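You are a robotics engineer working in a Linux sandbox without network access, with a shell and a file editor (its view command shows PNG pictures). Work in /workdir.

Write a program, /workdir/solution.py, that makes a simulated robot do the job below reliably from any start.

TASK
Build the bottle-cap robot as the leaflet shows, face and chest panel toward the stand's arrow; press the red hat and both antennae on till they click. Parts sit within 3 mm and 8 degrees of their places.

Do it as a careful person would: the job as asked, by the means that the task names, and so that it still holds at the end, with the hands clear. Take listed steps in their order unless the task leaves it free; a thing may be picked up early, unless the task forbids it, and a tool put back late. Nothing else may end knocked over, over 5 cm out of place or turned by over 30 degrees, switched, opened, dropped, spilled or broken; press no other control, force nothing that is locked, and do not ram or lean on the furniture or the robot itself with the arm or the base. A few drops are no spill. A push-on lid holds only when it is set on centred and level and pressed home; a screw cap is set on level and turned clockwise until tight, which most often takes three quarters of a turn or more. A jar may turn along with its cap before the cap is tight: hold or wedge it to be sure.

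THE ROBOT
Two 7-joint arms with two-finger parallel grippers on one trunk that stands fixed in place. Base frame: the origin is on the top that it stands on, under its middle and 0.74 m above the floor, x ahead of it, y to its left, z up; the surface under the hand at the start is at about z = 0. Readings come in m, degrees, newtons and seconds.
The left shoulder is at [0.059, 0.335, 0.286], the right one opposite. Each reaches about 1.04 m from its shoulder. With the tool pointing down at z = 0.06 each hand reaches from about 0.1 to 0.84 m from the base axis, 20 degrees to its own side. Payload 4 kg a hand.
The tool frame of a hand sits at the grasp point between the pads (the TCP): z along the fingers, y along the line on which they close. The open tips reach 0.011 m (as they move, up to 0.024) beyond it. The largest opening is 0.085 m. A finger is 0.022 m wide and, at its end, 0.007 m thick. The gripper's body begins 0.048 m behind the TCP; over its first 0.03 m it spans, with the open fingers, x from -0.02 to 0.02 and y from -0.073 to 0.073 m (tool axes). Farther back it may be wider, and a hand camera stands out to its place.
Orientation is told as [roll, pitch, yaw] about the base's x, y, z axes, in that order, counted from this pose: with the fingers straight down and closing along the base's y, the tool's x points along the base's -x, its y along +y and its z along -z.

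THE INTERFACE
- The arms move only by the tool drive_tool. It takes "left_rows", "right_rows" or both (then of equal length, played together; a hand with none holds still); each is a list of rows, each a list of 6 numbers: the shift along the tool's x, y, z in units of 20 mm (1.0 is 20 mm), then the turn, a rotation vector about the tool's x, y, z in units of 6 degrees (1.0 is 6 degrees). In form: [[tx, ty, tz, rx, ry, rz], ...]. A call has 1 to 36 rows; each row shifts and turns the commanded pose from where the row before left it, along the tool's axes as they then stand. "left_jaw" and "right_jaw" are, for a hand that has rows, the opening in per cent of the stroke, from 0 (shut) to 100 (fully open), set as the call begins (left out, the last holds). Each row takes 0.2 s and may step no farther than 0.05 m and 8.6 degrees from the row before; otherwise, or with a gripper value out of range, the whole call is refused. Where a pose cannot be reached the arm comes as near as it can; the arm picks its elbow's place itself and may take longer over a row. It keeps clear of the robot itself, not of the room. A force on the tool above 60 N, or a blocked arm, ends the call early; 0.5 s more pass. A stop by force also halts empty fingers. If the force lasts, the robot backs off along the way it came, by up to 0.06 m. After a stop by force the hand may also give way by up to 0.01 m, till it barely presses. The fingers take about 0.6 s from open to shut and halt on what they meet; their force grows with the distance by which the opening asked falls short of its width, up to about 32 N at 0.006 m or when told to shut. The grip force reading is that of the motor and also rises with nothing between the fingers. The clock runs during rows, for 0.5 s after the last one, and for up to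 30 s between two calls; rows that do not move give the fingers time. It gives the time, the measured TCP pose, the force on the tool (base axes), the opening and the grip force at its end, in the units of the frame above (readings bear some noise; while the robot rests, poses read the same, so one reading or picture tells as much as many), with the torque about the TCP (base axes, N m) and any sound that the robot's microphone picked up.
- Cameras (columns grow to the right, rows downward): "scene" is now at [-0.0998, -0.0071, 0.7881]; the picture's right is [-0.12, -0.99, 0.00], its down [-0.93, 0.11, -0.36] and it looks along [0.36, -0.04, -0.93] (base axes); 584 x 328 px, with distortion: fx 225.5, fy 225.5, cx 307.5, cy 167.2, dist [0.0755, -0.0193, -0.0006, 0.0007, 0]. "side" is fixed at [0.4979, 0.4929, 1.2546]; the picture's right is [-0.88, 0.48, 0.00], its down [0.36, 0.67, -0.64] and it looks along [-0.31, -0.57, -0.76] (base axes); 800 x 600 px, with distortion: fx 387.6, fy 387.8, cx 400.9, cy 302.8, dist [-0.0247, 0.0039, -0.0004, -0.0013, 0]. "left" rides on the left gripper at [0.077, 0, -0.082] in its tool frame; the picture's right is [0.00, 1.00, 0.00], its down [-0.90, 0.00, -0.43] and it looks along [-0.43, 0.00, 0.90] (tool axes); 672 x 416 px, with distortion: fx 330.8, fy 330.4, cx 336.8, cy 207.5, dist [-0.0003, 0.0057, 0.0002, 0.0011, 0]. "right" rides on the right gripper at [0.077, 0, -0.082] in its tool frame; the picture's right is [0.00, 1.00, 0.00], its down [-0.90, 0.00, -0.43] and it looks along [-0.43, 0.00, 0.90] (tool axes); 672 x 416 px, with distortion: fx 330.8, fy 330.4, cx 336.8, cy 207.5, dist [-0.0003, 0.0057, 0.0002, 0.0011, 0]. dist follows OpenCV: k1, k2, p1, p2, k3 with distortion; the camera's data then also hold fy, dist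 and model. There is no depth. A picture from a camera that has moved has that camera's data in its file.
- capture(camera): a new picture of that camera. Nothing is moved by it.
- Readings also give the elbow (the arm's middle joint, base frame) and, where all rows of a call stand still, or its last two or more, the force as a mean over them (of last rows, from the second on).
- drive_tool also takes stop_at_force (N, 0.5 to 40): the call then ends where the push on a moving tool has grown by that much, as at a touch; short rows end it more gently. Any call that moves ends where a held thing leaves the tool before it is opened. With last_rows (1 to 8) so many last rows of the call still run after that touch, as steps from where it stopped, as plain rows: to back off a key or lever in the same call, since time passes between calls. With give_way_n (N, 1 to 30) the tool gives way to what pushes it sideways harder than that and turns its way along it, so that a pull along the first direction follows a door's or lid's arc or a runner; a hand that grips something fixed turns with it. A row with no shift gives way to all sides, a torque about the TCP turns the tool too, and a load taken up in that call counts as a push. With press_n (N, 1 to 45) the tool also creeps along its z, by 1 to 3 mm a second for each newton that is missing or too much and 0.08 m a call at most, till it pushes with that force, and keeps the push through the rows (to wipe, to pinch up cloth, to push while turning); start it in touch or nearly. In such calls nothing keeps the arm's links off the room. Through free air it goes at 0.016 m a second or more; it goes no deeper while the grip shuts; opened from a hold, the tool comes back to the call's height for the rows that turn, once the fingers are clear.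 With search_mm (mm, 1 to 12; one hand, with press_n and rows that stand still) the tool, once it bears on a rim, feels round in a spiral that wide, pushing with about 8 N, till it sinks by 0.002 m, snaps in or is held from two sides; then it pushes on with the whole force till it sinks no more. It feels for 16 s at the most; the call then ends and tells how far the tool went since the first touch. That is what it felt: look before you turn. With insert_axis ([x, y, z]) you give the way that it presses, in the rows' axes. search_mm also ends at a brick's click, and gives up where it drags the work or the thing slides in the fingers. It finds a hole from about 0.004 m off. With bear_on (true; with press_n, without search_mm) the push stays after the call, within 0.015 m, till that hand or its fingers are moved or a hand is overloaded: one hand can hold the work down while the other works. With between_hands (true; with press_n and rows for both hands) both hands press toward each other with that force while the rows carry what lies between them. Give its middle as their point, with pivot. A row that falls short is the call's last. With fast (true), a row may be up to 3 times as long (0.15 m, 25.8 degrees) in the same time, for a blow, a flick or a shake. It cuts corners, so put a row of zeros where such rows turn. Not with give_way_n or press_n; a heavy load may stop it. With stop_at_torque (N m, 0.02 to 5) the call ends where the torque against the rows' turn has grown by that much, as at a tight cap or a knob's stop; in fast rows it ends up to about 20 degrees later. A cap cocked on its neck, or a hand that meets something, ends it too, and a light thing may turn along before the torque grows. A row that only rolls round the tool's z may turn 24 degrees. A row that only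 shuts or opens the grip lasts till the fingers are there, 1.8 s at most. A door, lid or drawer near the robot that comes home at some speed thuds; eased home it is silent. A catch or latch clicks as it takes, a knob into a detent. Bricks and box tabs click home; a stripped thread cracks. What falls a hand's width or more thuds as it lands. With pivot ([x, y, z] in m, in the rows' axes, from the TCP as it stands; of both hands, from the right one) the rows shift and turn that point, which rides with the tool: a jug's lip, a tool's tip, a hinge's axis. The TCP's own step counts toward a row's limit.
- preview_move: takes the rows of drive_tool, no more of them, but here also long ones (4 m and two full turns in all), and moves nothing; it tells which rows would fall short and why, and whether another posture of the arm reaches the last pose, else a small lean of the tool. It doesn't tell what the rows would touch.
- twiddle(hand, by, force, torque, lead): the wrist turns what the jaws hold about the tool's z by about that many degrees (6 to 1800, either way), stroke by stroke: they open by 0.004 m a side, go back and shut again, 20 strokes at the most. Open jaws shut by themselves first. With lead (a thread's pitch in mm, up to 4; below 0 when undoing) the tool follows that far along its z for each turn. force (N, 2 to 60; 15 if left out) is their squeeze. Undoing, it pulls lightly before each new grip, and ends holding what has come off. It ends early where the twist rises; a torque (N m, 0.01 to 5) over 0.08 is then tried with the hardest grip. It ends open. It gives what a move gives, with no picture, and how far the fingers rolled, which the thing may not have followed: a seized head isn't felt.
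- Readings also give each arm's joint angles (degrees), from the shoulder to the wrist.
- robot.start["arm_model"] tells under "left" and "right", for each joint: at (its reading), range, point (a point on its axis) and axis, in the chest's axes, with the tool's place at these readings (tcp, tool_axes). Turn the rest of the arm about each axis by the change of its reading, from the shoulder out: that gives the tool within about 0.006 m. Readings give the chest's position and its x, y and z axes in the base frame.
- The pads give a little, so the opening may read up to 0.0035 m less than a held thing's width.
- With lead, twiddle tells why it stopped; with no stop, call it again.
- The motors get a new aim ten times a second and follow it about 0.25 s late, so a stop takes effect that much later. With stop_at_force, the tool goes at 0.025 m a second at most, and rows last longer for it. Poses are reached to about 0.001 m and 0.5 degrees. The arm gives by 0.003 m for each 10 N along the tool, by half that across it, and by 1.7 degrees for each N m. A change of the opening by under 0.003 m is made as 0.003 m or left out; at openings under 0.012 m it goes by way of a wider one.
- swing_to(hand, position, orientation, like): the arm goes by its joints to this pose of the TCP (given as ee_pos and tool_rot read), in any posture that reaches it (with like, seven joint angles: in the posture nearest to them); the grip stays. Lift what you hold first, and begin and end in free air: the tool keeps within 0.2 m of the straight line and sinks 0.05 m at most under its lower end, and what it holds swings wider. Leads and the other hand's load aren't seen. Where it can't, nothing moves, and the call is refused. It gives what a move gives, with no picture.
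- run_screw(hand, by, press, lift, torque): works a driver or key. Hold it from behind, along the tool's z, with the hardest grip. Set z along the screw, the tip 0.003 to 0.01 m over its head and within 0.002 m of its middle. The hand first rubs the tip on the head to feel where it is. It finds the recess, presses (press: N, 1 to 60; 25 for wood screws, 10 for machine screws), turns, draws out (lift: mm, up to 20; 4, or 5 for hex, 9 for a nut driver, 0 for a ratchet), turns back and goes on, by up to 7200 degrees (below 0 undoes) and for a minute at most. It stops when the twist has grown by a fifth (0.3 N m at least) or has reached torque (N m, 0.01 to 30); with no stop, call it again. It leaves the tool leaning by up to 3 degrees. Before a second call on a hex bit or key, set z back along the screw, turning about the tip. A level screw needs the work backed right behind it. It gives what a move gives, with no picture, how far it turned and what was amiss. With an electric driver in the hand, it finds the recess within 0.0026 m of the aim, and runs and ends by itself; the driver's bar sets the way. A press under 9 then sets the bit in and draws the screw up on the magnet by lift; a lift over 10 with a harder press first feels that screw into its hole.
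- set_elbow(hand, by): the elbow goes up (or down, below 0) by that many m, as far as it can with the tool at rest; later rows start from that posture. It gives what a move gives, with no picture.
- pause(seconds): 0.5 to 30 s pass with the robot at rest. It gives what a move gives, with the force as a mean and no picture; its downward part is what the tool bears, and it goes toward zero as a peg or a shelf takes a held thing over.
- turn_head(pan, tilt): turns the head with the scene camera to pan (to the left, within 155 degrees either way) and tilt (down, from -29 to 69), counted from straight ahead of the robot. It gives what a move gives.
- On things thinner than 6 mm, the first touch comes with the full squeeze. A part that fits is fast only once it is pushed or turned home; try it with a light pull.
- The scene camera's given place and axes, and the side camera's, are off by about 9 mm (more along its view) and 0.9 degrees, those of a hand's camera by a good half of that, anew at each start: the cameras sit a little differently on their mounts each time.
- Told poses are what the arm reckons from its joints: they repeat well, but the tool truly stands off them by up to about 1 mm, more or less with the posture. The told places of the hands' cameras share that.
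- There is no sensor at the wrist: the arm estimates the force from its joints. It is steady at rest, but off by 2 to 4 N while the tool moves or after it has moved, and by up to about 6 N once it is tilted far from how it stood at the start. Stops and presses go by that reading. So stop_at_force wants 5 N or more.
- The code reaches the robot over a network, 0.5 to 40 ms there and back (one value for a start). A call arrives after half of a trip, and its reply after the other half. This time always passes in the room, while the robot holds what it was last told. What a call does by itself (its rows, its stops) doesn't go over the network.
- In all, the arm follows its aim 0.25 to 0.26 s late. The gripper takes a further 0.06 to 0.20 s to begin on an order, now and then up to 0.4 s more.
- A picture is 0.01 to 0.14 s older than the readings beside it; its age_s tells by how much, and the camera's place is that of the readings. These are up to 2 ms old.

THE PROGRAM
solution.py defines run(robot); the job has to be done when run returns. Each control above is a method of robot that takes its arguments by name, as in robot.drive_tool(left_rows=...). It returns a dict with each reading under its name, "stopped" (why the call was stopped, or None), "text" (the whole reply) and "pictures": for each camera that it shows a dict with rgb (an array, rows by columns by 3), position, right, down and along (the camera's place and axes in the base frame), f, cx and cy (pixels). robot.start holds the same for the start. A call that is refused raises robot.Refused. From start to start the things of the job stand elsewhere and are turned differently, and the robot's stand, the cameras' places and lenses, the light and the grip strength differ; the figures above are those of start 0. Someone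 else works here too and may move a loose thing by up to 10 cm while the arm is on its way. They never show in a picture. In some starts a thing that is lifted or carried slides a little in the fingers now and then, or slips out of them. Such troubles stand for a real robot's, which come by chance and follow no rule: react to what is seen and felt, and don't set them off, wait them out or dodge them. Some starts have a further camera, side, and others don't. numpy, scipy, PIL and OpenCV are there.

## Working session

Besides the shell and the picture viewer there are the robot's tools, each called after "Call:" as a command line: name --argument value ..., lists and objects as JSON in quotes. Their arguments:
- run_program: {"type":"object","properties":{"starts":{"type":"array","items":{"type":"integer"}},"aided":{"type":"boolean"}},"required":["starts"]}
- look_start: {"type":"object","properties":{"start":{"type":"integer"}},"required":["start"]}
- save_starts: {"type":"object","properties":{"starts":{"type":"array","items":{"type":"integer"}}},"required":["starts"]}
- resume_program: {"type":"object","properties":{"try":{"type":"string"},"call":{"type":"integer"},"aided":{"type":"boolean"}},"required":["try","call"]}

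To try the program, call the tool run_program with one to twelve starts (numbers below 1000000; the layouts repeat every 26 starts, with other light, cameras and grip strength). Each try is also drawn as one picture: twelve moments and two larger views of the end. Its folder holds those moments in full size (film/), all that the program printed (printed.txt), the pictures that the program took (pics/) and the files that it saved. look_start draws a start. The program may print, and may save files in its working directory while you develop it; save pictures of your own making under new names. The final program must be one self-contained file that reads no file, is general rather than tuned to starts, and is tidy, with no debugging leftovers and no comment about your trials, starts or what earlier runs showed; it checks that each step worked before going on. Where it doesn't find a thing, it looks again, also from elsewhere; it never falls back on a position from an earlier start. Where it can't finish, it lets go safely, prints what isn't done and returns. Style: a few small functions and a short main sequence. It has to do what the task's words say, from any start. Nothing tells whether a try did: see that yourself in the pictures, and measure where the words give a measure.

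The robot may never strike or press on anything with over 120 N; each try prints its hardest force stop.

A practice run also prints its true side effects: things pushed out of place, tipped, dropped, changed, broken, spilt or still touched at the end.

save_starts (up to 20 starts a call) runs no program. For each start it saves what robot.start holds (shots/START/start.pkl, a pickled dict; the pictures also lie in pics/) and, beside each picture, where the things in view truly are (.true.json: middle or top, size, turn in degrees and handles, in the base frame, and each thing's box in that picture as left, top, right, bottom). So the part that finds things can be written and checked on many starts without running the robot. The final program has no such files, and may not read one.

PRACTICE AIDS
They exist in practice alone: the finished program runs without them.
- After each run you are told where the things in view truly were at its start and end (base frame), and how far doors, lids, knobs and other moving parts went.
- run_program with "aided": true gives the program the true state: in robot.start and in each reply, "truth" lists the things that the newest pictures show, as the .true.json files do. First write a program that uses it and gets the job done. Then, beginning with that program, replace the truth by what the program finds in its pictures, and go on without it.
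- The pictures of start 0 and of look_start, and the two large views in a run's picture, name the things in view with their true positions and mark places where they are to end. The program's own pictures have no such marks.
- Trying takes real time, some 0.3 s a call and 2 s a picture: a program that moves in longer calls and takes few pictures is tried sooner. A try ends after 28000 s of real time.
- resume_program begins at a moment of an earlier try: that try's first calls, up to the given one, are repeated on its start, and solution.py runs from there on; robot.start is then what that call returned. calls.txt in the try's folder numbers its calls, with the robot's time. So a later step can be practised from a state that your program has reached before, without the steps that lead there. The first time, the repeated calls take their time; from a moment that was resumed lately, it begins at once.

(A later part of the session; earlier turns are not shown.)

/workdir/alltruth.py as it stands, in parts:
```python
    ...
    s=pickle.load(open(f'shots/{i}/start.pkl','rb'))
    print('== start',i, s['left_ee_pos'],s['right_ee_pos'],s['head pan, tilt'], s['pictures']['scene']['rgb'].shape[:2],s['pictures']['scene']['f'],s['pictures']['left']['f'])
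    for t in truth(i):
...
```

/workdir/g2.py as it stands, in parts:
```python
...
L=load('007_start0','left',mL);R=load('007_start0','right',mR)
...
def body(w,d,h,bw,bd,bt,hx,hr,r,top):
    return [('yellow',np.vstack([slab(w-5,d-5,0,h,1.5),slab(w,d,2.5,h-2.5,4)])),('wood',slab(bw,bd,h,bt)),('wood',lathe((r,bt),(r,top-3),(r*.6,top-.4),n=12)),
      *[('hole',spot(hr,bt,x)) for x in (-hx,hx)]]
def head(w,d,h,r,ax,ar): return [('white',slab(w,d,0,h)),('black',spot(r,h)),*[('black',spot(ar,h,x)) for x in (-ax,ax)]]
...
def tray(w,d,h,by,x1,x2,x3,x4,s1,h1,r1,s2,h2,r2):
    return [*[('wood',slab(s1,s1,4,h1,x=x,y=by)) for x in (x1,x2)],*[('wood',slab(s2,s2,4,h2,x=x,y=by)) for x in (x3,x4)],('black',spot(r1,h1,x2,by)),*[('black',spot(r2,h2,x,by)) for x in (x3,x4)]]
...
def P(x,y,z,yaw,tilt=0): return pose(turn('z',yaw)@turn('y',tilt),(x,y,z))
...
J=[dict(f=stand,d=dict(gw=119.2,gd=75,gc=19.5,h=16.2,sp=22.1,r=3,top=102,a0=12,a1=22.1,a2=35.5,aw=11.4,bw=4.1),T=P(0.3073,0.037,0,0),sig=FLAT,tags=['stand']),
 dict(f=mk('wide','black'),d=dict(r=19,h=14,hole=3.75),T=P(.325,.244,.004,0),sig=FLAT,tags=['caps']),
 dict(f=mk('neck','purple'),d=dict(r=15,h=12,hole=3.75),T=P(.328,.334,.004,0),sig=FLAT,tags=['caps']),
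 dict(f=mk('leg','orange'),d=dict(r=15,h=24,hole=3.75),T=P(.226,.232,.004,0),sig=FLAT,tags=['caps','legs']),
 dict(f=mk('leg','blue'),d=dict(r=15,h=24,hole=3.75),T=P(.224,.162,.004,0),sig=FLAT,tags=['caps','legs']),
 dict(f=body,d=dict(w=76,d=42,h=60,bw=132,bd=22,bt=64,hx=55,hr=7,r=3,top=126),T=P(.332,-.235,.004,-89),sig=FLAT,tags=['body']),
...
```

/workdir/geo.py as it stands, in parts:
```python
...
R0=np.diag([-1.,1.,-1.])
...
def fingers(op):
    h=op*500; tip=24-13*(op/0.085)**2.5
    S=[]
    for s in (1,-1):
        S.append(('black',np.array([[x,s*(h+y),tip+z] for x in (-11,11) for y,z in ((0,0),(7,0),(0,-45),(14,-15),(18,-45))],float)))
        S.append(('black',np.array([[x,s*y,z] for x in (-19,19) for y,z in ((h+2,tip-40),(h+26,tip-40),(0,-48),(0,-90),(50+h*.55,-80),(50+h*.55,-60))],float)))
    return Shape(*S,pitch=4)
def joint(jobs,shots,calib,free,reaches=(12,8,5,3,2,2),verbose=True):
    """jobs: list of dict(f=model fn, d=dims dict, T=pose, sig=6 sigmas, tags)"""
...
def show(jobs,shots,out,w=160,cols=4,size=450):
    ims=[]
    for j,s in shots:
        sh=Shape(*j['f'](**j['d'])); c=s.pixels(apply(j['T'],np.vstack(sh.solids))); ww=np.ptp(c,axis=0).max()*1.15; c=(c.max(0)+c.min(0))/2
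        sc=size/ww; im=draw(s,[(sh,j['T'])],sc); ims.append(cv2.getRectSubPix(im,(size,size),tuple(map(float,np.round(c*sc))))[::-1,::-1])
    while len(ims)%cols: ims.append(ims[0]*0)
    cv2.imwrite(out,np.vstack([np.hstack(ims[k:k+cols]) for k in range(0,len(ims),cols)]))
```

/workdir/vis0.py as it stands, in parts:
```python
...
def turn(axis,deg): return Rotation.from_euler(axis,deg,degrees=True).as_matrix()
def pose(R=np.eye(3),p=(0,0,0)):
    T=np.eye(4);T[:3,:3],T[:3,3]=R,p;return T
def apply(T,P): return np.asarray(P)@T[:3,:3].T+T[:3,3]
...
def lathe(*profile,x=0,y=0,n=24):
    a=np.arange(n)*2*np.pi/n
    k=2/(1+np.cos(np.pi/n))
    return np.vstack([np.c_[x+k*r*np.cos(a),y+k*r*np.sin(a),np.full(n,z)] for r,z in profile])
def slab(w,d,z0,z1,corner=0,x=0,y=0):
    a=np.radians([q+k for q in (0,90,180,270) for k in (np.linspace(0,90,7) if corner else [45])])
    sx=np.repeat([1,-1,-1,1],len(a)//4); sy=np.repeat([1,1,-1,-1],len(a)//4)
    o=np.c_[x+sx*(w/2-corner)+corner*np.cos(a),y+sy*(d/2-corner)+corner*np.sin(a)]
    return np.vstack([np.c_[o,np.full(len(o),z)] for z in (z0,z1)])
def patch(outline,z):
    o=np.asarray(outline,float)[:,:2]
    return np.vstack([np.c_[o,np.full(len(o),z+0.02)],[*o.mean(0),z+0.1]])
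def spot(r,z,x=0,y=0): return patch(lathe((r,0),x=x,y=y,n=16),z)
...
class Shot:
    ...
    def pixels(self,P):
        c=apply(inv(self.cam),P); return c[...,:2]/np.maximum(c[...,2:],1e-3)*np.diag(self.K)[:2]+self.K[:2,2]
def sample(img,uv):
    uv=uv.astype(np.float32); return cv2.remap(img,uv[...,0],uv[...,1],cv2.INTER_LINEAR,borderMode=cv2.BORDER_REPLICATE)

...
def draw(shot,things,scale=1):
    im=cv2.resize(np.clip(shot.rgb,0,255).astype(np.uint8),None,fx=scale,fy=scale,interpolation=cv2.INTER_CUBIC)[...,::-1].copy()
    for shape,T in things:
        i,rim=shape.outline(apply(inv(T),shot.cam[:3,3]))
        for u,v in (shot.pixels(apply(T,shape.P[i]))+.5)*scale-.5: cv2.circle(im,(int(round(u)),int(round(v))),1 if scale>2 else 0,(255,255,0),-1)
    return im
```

View /workdir/v/a.png

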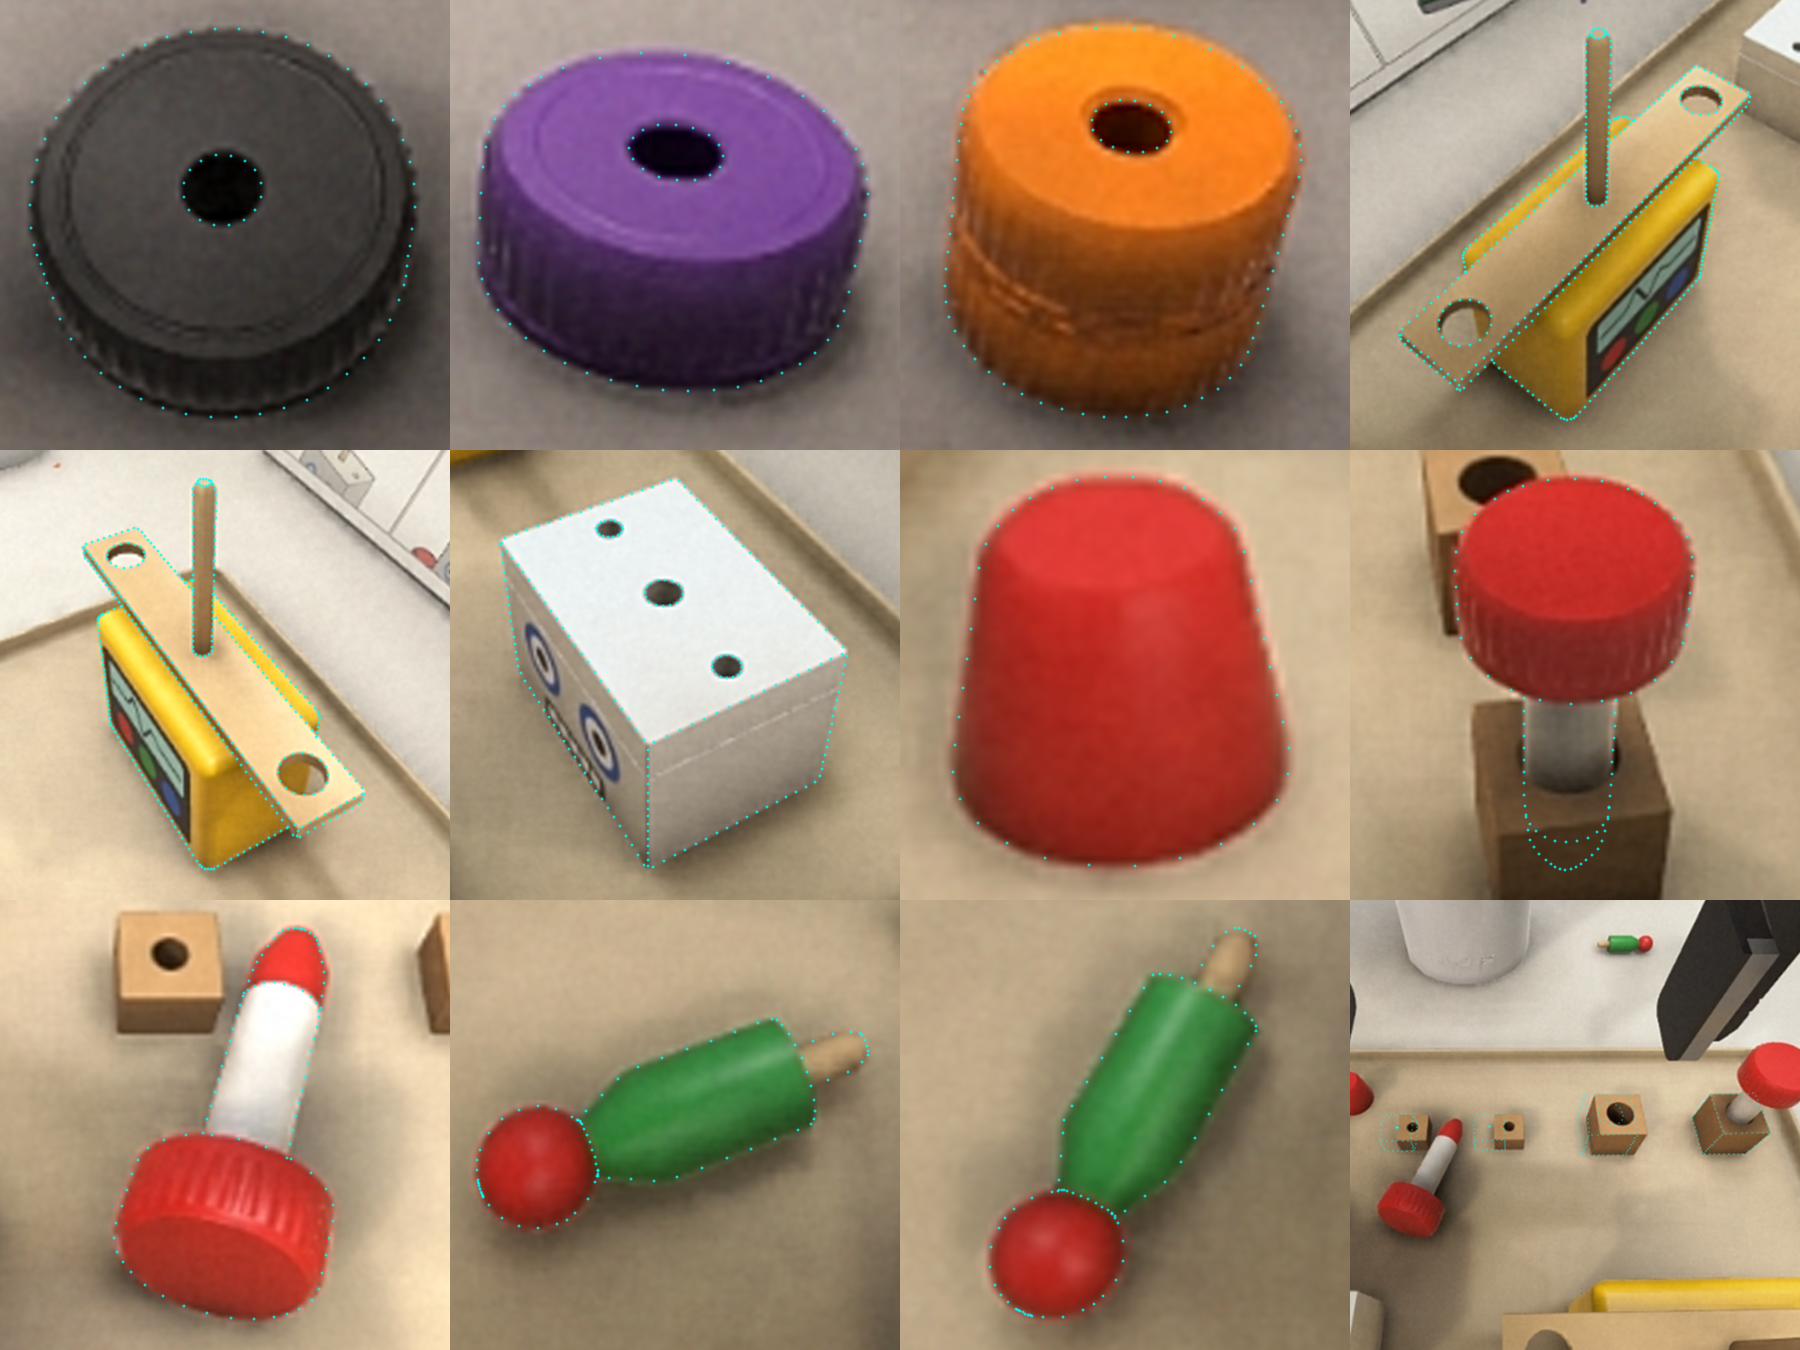

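```bash
cd /workdir; cat > g3.py <<'E'
from g2 import *
def front(pts,d): return np.c_[pts[:,0],-d/2-pts[:,2],pts[:,1]]
def leg(col):
    def f(r,h,b,hole,hz): return [(col,lathe((r-b,0),(r,b),(r,h-b),(r-b,h)))]
    return f
def body2(pw,p0,p1,pc,bt,top): return body(75,41.2,60,132,22,bt,53.1,6.9,3,top)+[('black',front(patch(slab(pw,p1-p0,0,0,pc,y=(p0+p1)/2)[:28],0),41.2))]
def head2(ex,ez,er): return head(60,42,40,3.75,22,2.75)+[('blue',front(spot(er,0,x,ez),42)) for x in (-ex,ex)]
def tray2(w,d,h,**k):
    return tray(w,d,h,**k)+[('wood',slab(w-30,3,0,h,y=s*(d/2-1.5))) for s in (1,-1)]+[('wood',slab(3,d-30,0,h,x=s*(w/2-1.5))) for s in (1,-1)]
J[3].update(f=leg('orange'),d=dict(r=15,h=24,b=1.5,hole=3.6,hz=23));J[4].update(f=leg('blue'),d=dict(r=15,h=24,b=1.5,hole=3.6,hz=23))
J[5].update(f=body2,d=dict(pw=64,p0=6,p1=50,pc=4,bt=64,top=126)); J[6].update(f=head2,d=dict(ex=13,ez=23,er=8))
J[11].update(f=tray2,d=dict(w=300,d=200,h=14,by=-54.5,x1=-115,x2=-55,x3=0,x4=50,s1=24,h1=26,r1=7,s2=15,h2=16,r2=2.7))
joint(J,L+R,False,False,(8,6),False)
joint(J,L+R,False,True,(5,5,5,5,5,5,5,4,3,3,2,2,2))
show(J,[(J[3],L[9]),(J[5],R[6]),(J[6],R[12]),(J[11],R[8])],'v/a.png')
b=np.hstack([draw(s,[(fingers(s.opening),s.tool)],1)[200:,136:536][::-1,::-1] for s in (R[-1],R[-2],R[-3],R[-5])]); b=cv2.resize(b,None,fx=1.125,fy=1.125)
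cv2.imwrite('v/a.png',np.vstack([cv2.imread('v/a.png'),b]))
E
python3 g3.py | cut -c1-330 | grep -E "^(f|body2|head2|tray2) "
```

```text
f [0.2264 0.2314 0.004 ] [-0.   0.  -2.3] {'r': 14.94, 'h': 23.75, 'b': 1.18, 'hole': 3.6, 'hz': 23.0} [0.21 0.25 0.27 0.29 0.22]
f [0.224 0.161 0.004] [0.  0.  7.3] {'r': 14.89, 'h': 23.95, 'b': 1.3, 'hole': 3.6, 'hz': 23.0} [0.19 0.29 0.26 0.37]
body2 [ 0.3323 -0.2351  0.0041] [  0.   -0.  -89.2] {'pw': 58.9, 'p0': 6.31, 'p1': 50.51, 'pc': 4.35, 'bt': 64.86, 'top': 126.87} [0.26 0.35 0.38 0.32 0.26 0.28]
head2 [ 0.3345 -0.3824  0.0041] [  0.    0.  -89.2] {'ex': 12.47, 'ez': 20.28, 'er': 8.23} [0.36 0.27 0.26 0.27 0.13 0.23 0.33 0.24 0.22 0.21 0.17 0.42 0.19]
tray2 [ 0.2837 -0.2977  0.    ] [ -0.    0.  -89.3] {'w': 305.1, 'd': 210.54, 'h': 14.43, 'by': -53.86, 'x1': -114.9, 'x2': -54.84, 'x3': 0.31, 'x4': 50.54, 's1': 23.34, 'h1': 27.86, 'r1': 6.73, 's2': 15.66, 'h2': 15.69, 'r2': 2.75} [0.52 0.44 0.38 0.36 0.29 0.45 0.41 0.7  0.6  0.37 0.37 0.36 0.2  0.4  0.75]
```

View /workdir/v/a.png

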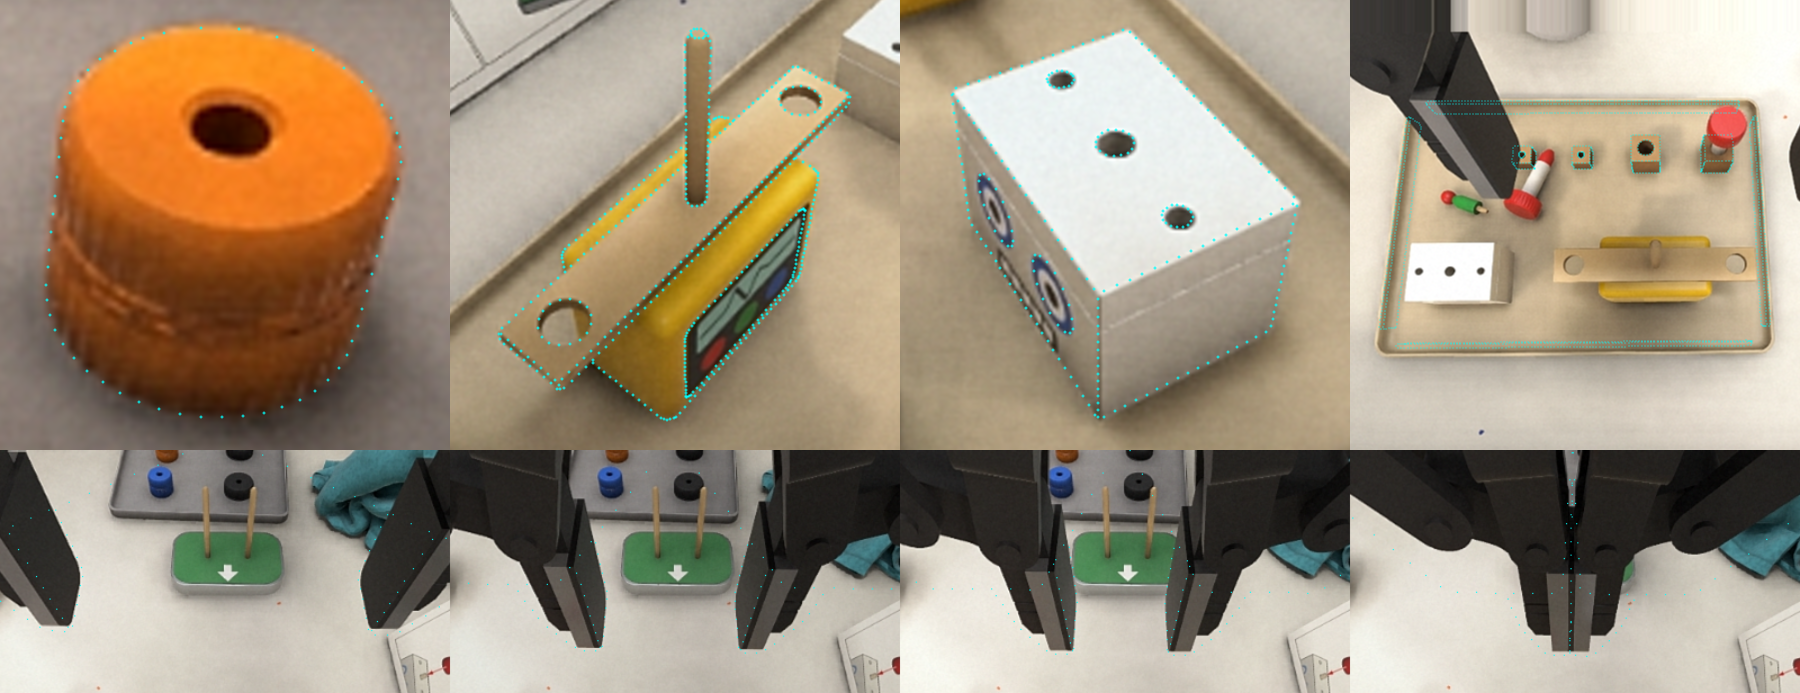

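```bash
cd /workdir; cat > g4.py <<'E'
from g2 import *
def rect(s,T,us,vs,f,sc):
    U,V=np.meshgrid(np.arange(us[0],us[1],1/sc),np.arange(vs[0],vs[1],1/sc))
    im=np.clip(sample(s.rgb,s.pixels(apply(T,f(U,V)*MM)))**.7*5.2,0,255).astype(np.uint8)[...,::-1].copy()
    st=10 if sc>3 else 20
    for u in range(us[0],us[1],st): cv2.line(im,(int((u-us[0])*sc),0),(int((u-us[0])*sc),999),(255,255,0),1); cv2.putText(im,str(u),(int((u-us[0])*sc)+2,12),0,.4,(0,0,255))
    for v in range(vs[0],vs[1],st): cv2.line(im,(0,int((v-vs[0])*sc)),(1999,int((v-vs[0])*sc)),(255,255,0),1); cv2.putText(im,str(v),(2,int((v-vs[0])*sc)-2),0,.4,(0,0,255))
    return im
a=np.hstack([rect(s,s.tool,(-20,70),(-40,30),lambda U,V:np.stack([U*0+11,U,V],-1),5) for s in (R[-1],R[-2],R[-3],R[-5])])
b=rect(R[8],P(.2837,-.2977,0,-89.3),(-180,180),(-120,120),lambda U,V:np.stack([U,V,U*0+14],-1),2.5)
s=[s for s in L if s.tag=='gripper']
Tr=pose(turn('xyz',s[0].r['right_tool_rot'])@R0,s[0].r['right_ee_pos'])
c=rect(s[0],Tr,(-80,120),(-200,40),lambda U,V:np.stack([U,U*0,V],-1),2.5)
Tr=pose(turn('xyz',s[2].r['right_tool_rot'])@R0,s[2].r['right_ee_pos'])
d=rect(s[4],Tr,(-80,80),(-200,40),lambda U,V:np.stack([U*0,U,V],-1),2.5)
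cv2.imwrite('v/a.png',np.vstack([a,np.hstack([b,c,d])]))
E
python3 g4.py
```

```text
/workdir/g4.py:4: RuntimeWarning: invalid value encountered in power
  im=np.clip(sample(s.rgb,s.pixels(apply(T,f(U,V)*MM)))**.7*5.2,0,255).astype(np.uint8)[...,::-1].copy()
/workdir/g4.py:4: RuntimeWarning: invalid value encountered in cast
  im=np.clip(sample(s.rgb,s.pixels(apply(T,f(U,V)*MM)))**.7*5.2,0,255).astype(np.uint8)[...,::-1].copy()
```

View /workdir/v/a.png

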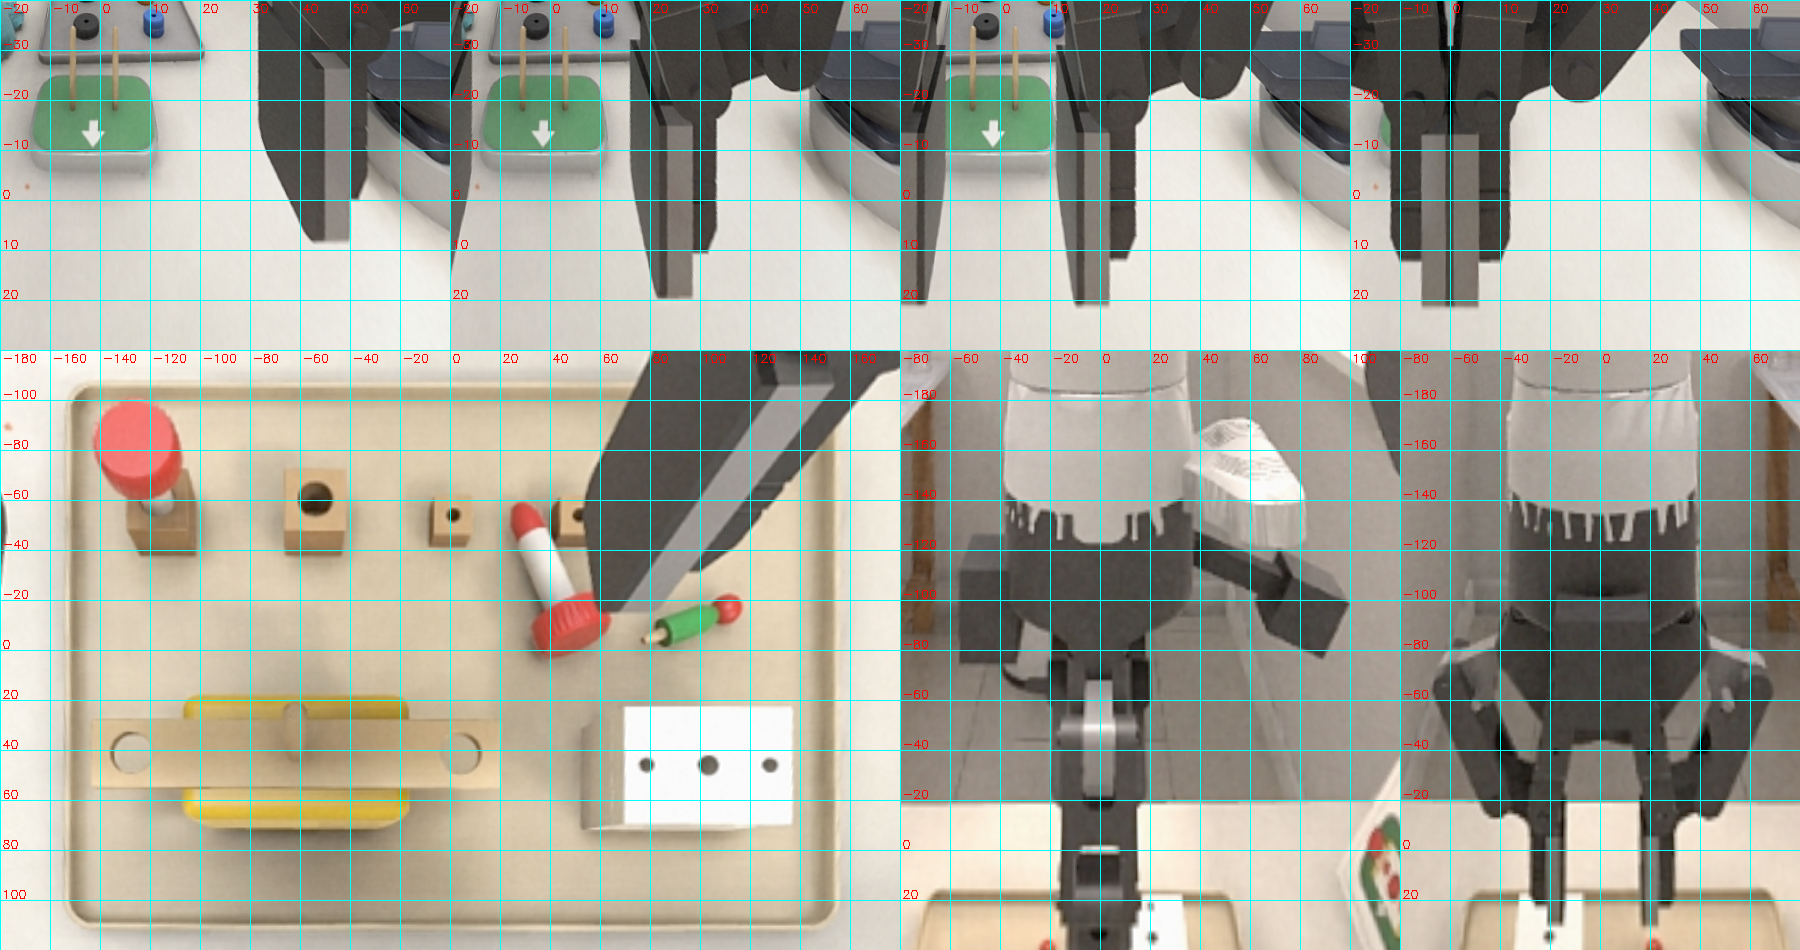

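```bash
cd /workdir; cat > g5.py <<'E'
from g2 import *
def rect(s,T,us,vs,f,sc):
    U,V=np.meshgrid(np.arange(us[0],us[1],1/sc),np.arange(vs[0],vs[1],1/sc))
    im=np.clip(np.abs(sample(s.rgb,s.pixels(apply(T,f(U,V)*MM))))**.7*5.2,0,255).astype(np.uint8)[...,::-1].copy()
    st=10
    for u in range(us[0],us[1],st): cv2.line(im,(int((u-us[0])*sc),0),(int((u-us[0])*sc),999),(255,255,0),1); cv2.putText(im,str(u),(int((u-us[0])*sc)+2,12),0,.4,(0,0,255))
    for v in range(vs[0],vs[1],st): cv2.line(im,(0,int((v-vs[0])*sc)),(1999,int((v-vs[0])*sc)),(255,255,0),1); cv2.putText(im,str(v),(2,int((v-vs[0])*sc)-2),0,.4,(0,0,255))
    return im
print([apply(inv(s.tool),s.cam[:3,3]) for s in (R[-1],L[3])],[apply(inv(s.tool),s.told[:3,3]) for s in (R[-1],L[3])])
a=np.hstack([rect(s,s.tool,(-70,70),(-40,30),lambda U,V:np.stack([U*0+11,U,V],-1),6) for s in (R[-1],L[3])])
cv2.imwrite('v/a.png',a)
E
python3 g5.py
```

```text
[array([ 0.0701,  0.0001, -0.0784]), array([ 0.0792, -0.0013, -0.0889])] [array([ 0.0769, -0.    , -0.082 ]), array([ 0.0764, -0.0001, -0.0825])]
```

View /workdir/v/a.png

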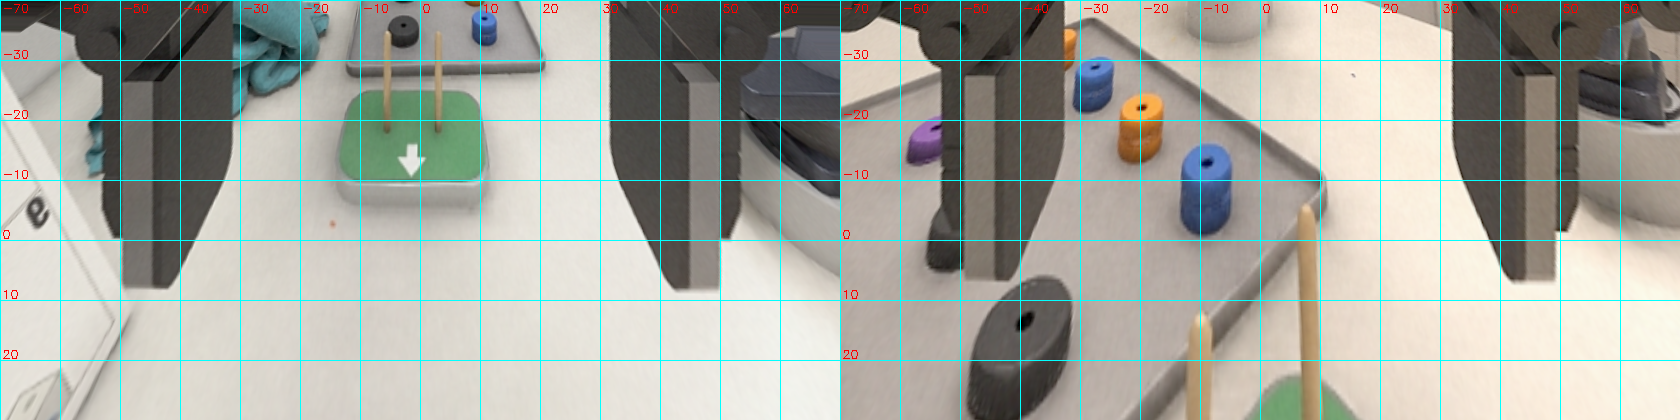

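```bash
cd /workdir && ls && cat lib1.py
```

```text
alltruth.py
crop.py
g1.py
g2.py
g3.py
g4.py
g5.py
geo.py
lib0.py
lib1.py
mont.py
mounts0.pkl
pics
runs
shots
solution.py
start0
topview.py
truth.txt
v
vis0.py
import numpy as np, cv2, pickle
from scipy.spatial.transform import Rotation as Rot
np.set_printoptions(suppress=True,precision=4,linewidth=200)
R0=np.diag([-1.,1.,-1.])
def rot(ax,a): return Rot.from_euler(ax,a,degrees=True).as_matrix()
def rpy(r,p,y): return rot('xyz',[r,p,y])@R0
def aim(az,lean=0):
    "camera on the side az; lean>0: wrist leans to the camera's side"
    return rpy(0,-lean,az+180)
class Hand:
    def __init__(s,robot,side):
        s.robot,s.side=robot,side; s.sign=1 if side=='right' else -1
        s.sh=np.array([0.06,-0.33*s.sign,0.2857]); s.read(robot.start); s.cp,s.cR=s.p,s.R; s.log=[]
    def read(s,r):
        s.r=r; s.p=np.array(r[s.side+'_ee_pos']); s.R=rpy(*r[s.side+'_tool_rot']); s.q=np.array(r[s.side+'_joint angles'])
        return r
    def ik(s,p,R):
        w=p-0.3095*R[:,2]-s.sh; rho=np.hypot(*w[:2]); az=np.arctan2(w[1],w[0])
        h=np.sqrt(max(rho**2,0)); d=np.hypot(h,w[2]); a,b=0.4208,0.3143
        q4=np.arccos(np.clip((d*d-a*a-b*b)/(2*a*b),-1,1)); q2=np.arctan2(h,w[2])-np.arctan2(b*np.sin(q4),a+b*np.cos(q4))
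        M=rot('y',np.degrees(q2+q4)).T@rot('z',np.degrees(az)).T@R@rot('z',180)
        x,y,z=Rot.from_matrix(M).as_euler('ZYZ',degrees=True)
        if abs(x)>120: x,y,z=(x+360)%360-180,-y,(z+360)%360-180
        return np.array([s.sign*np.degrees(az),np.degrees(q2),0,np.degrees(q4),-s.sign*x,y,-s.sign*z])
    def say(s,w,p):
        r=s.r;print(s.side,w,p,'->',s.p,r[s.side+'_tool_rot'],s.q.round().astype(int),r['stopped'],r[s.side+'_force'],r[s.side+'_opening'],r['time'],[l for l in r['text'].split('\n') if 'reach' in l or 'sound' in l])
    def swing(s,p,R):
        p=np.array(p,float); q=s.ik(p,R)
        try: s.read(s.robot.swing_to(hand=s.side,position=p.tolist(),orientation=Rot.from_matrix(R@R0).as_euler('xyz',degrees=True).tolist(),like=q.tolist()))
        except s.robot.Refused as e: print('REFUSED',p,q.round(),e); return False
        s.cp,s.cR=p,R; s.say('swing %s'%q.round().astype(int),p); return True
    def go(s,p,R=None,jaw=None,step=0.04,**kw):
        p=np.array(p,float); R=s.cR if R is None else R
        rv=Rot.from_matrix(s.cR.T@R).as_rotvec(degrees=True)
        n=max(1,int(np.ceil(max(np.linalg.norm(p-s.cp)/step,np.linalg.norm(rv)/8))))
        rows=[];C=s.cR.copy()
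        for i in range(n):
            rows.append([float(x) for x in (*(C.T@(p-s.cp)/n/0.02),*(rv/n/6))]); C=C@Rot.from_rotvec(rv/n,degrees=True).as_matrix()
        a={s.side+'_rows':rows}
        if jaw is not None: a[s.side+'_jaw']=jaw
        r=s.read(s.robot.drive_tool(**a,**kw))
        s.cp,s.cR=(s.p,s.R) if r['stopped'] or 'reach' in r['text'] or kw.get('press_n') else (p,R)
        s.say('go',p); return r
    def snap(s,tag=''):
        s.read(s.robot.pause(seconds=0.5))
        r={**s.r,**s.robot.capture(camera=s.side)}; s.log.append((tag,r)); pickle.dump(s.log,open(s.side+'.pkl','wb')); return r
    def viewpose(s,target,az,elev,dist):
        R=aim(az,90-elev-25.5); d=np.array([np.cos(np.radians(az))*np.cos(np.radians(elev)),np.sin(np.radians(az))*np.cos(np.radians(elev)),np.sin(np.radians(elev))])
        return np.array(target)+dist*d-R@[0.077,0,-0.082],R
    def view(s,target,az,elev,dist,tag=''):
        if s.swing(*s.viewpose(target,az,elev,dist)): s.snap(tag)
```

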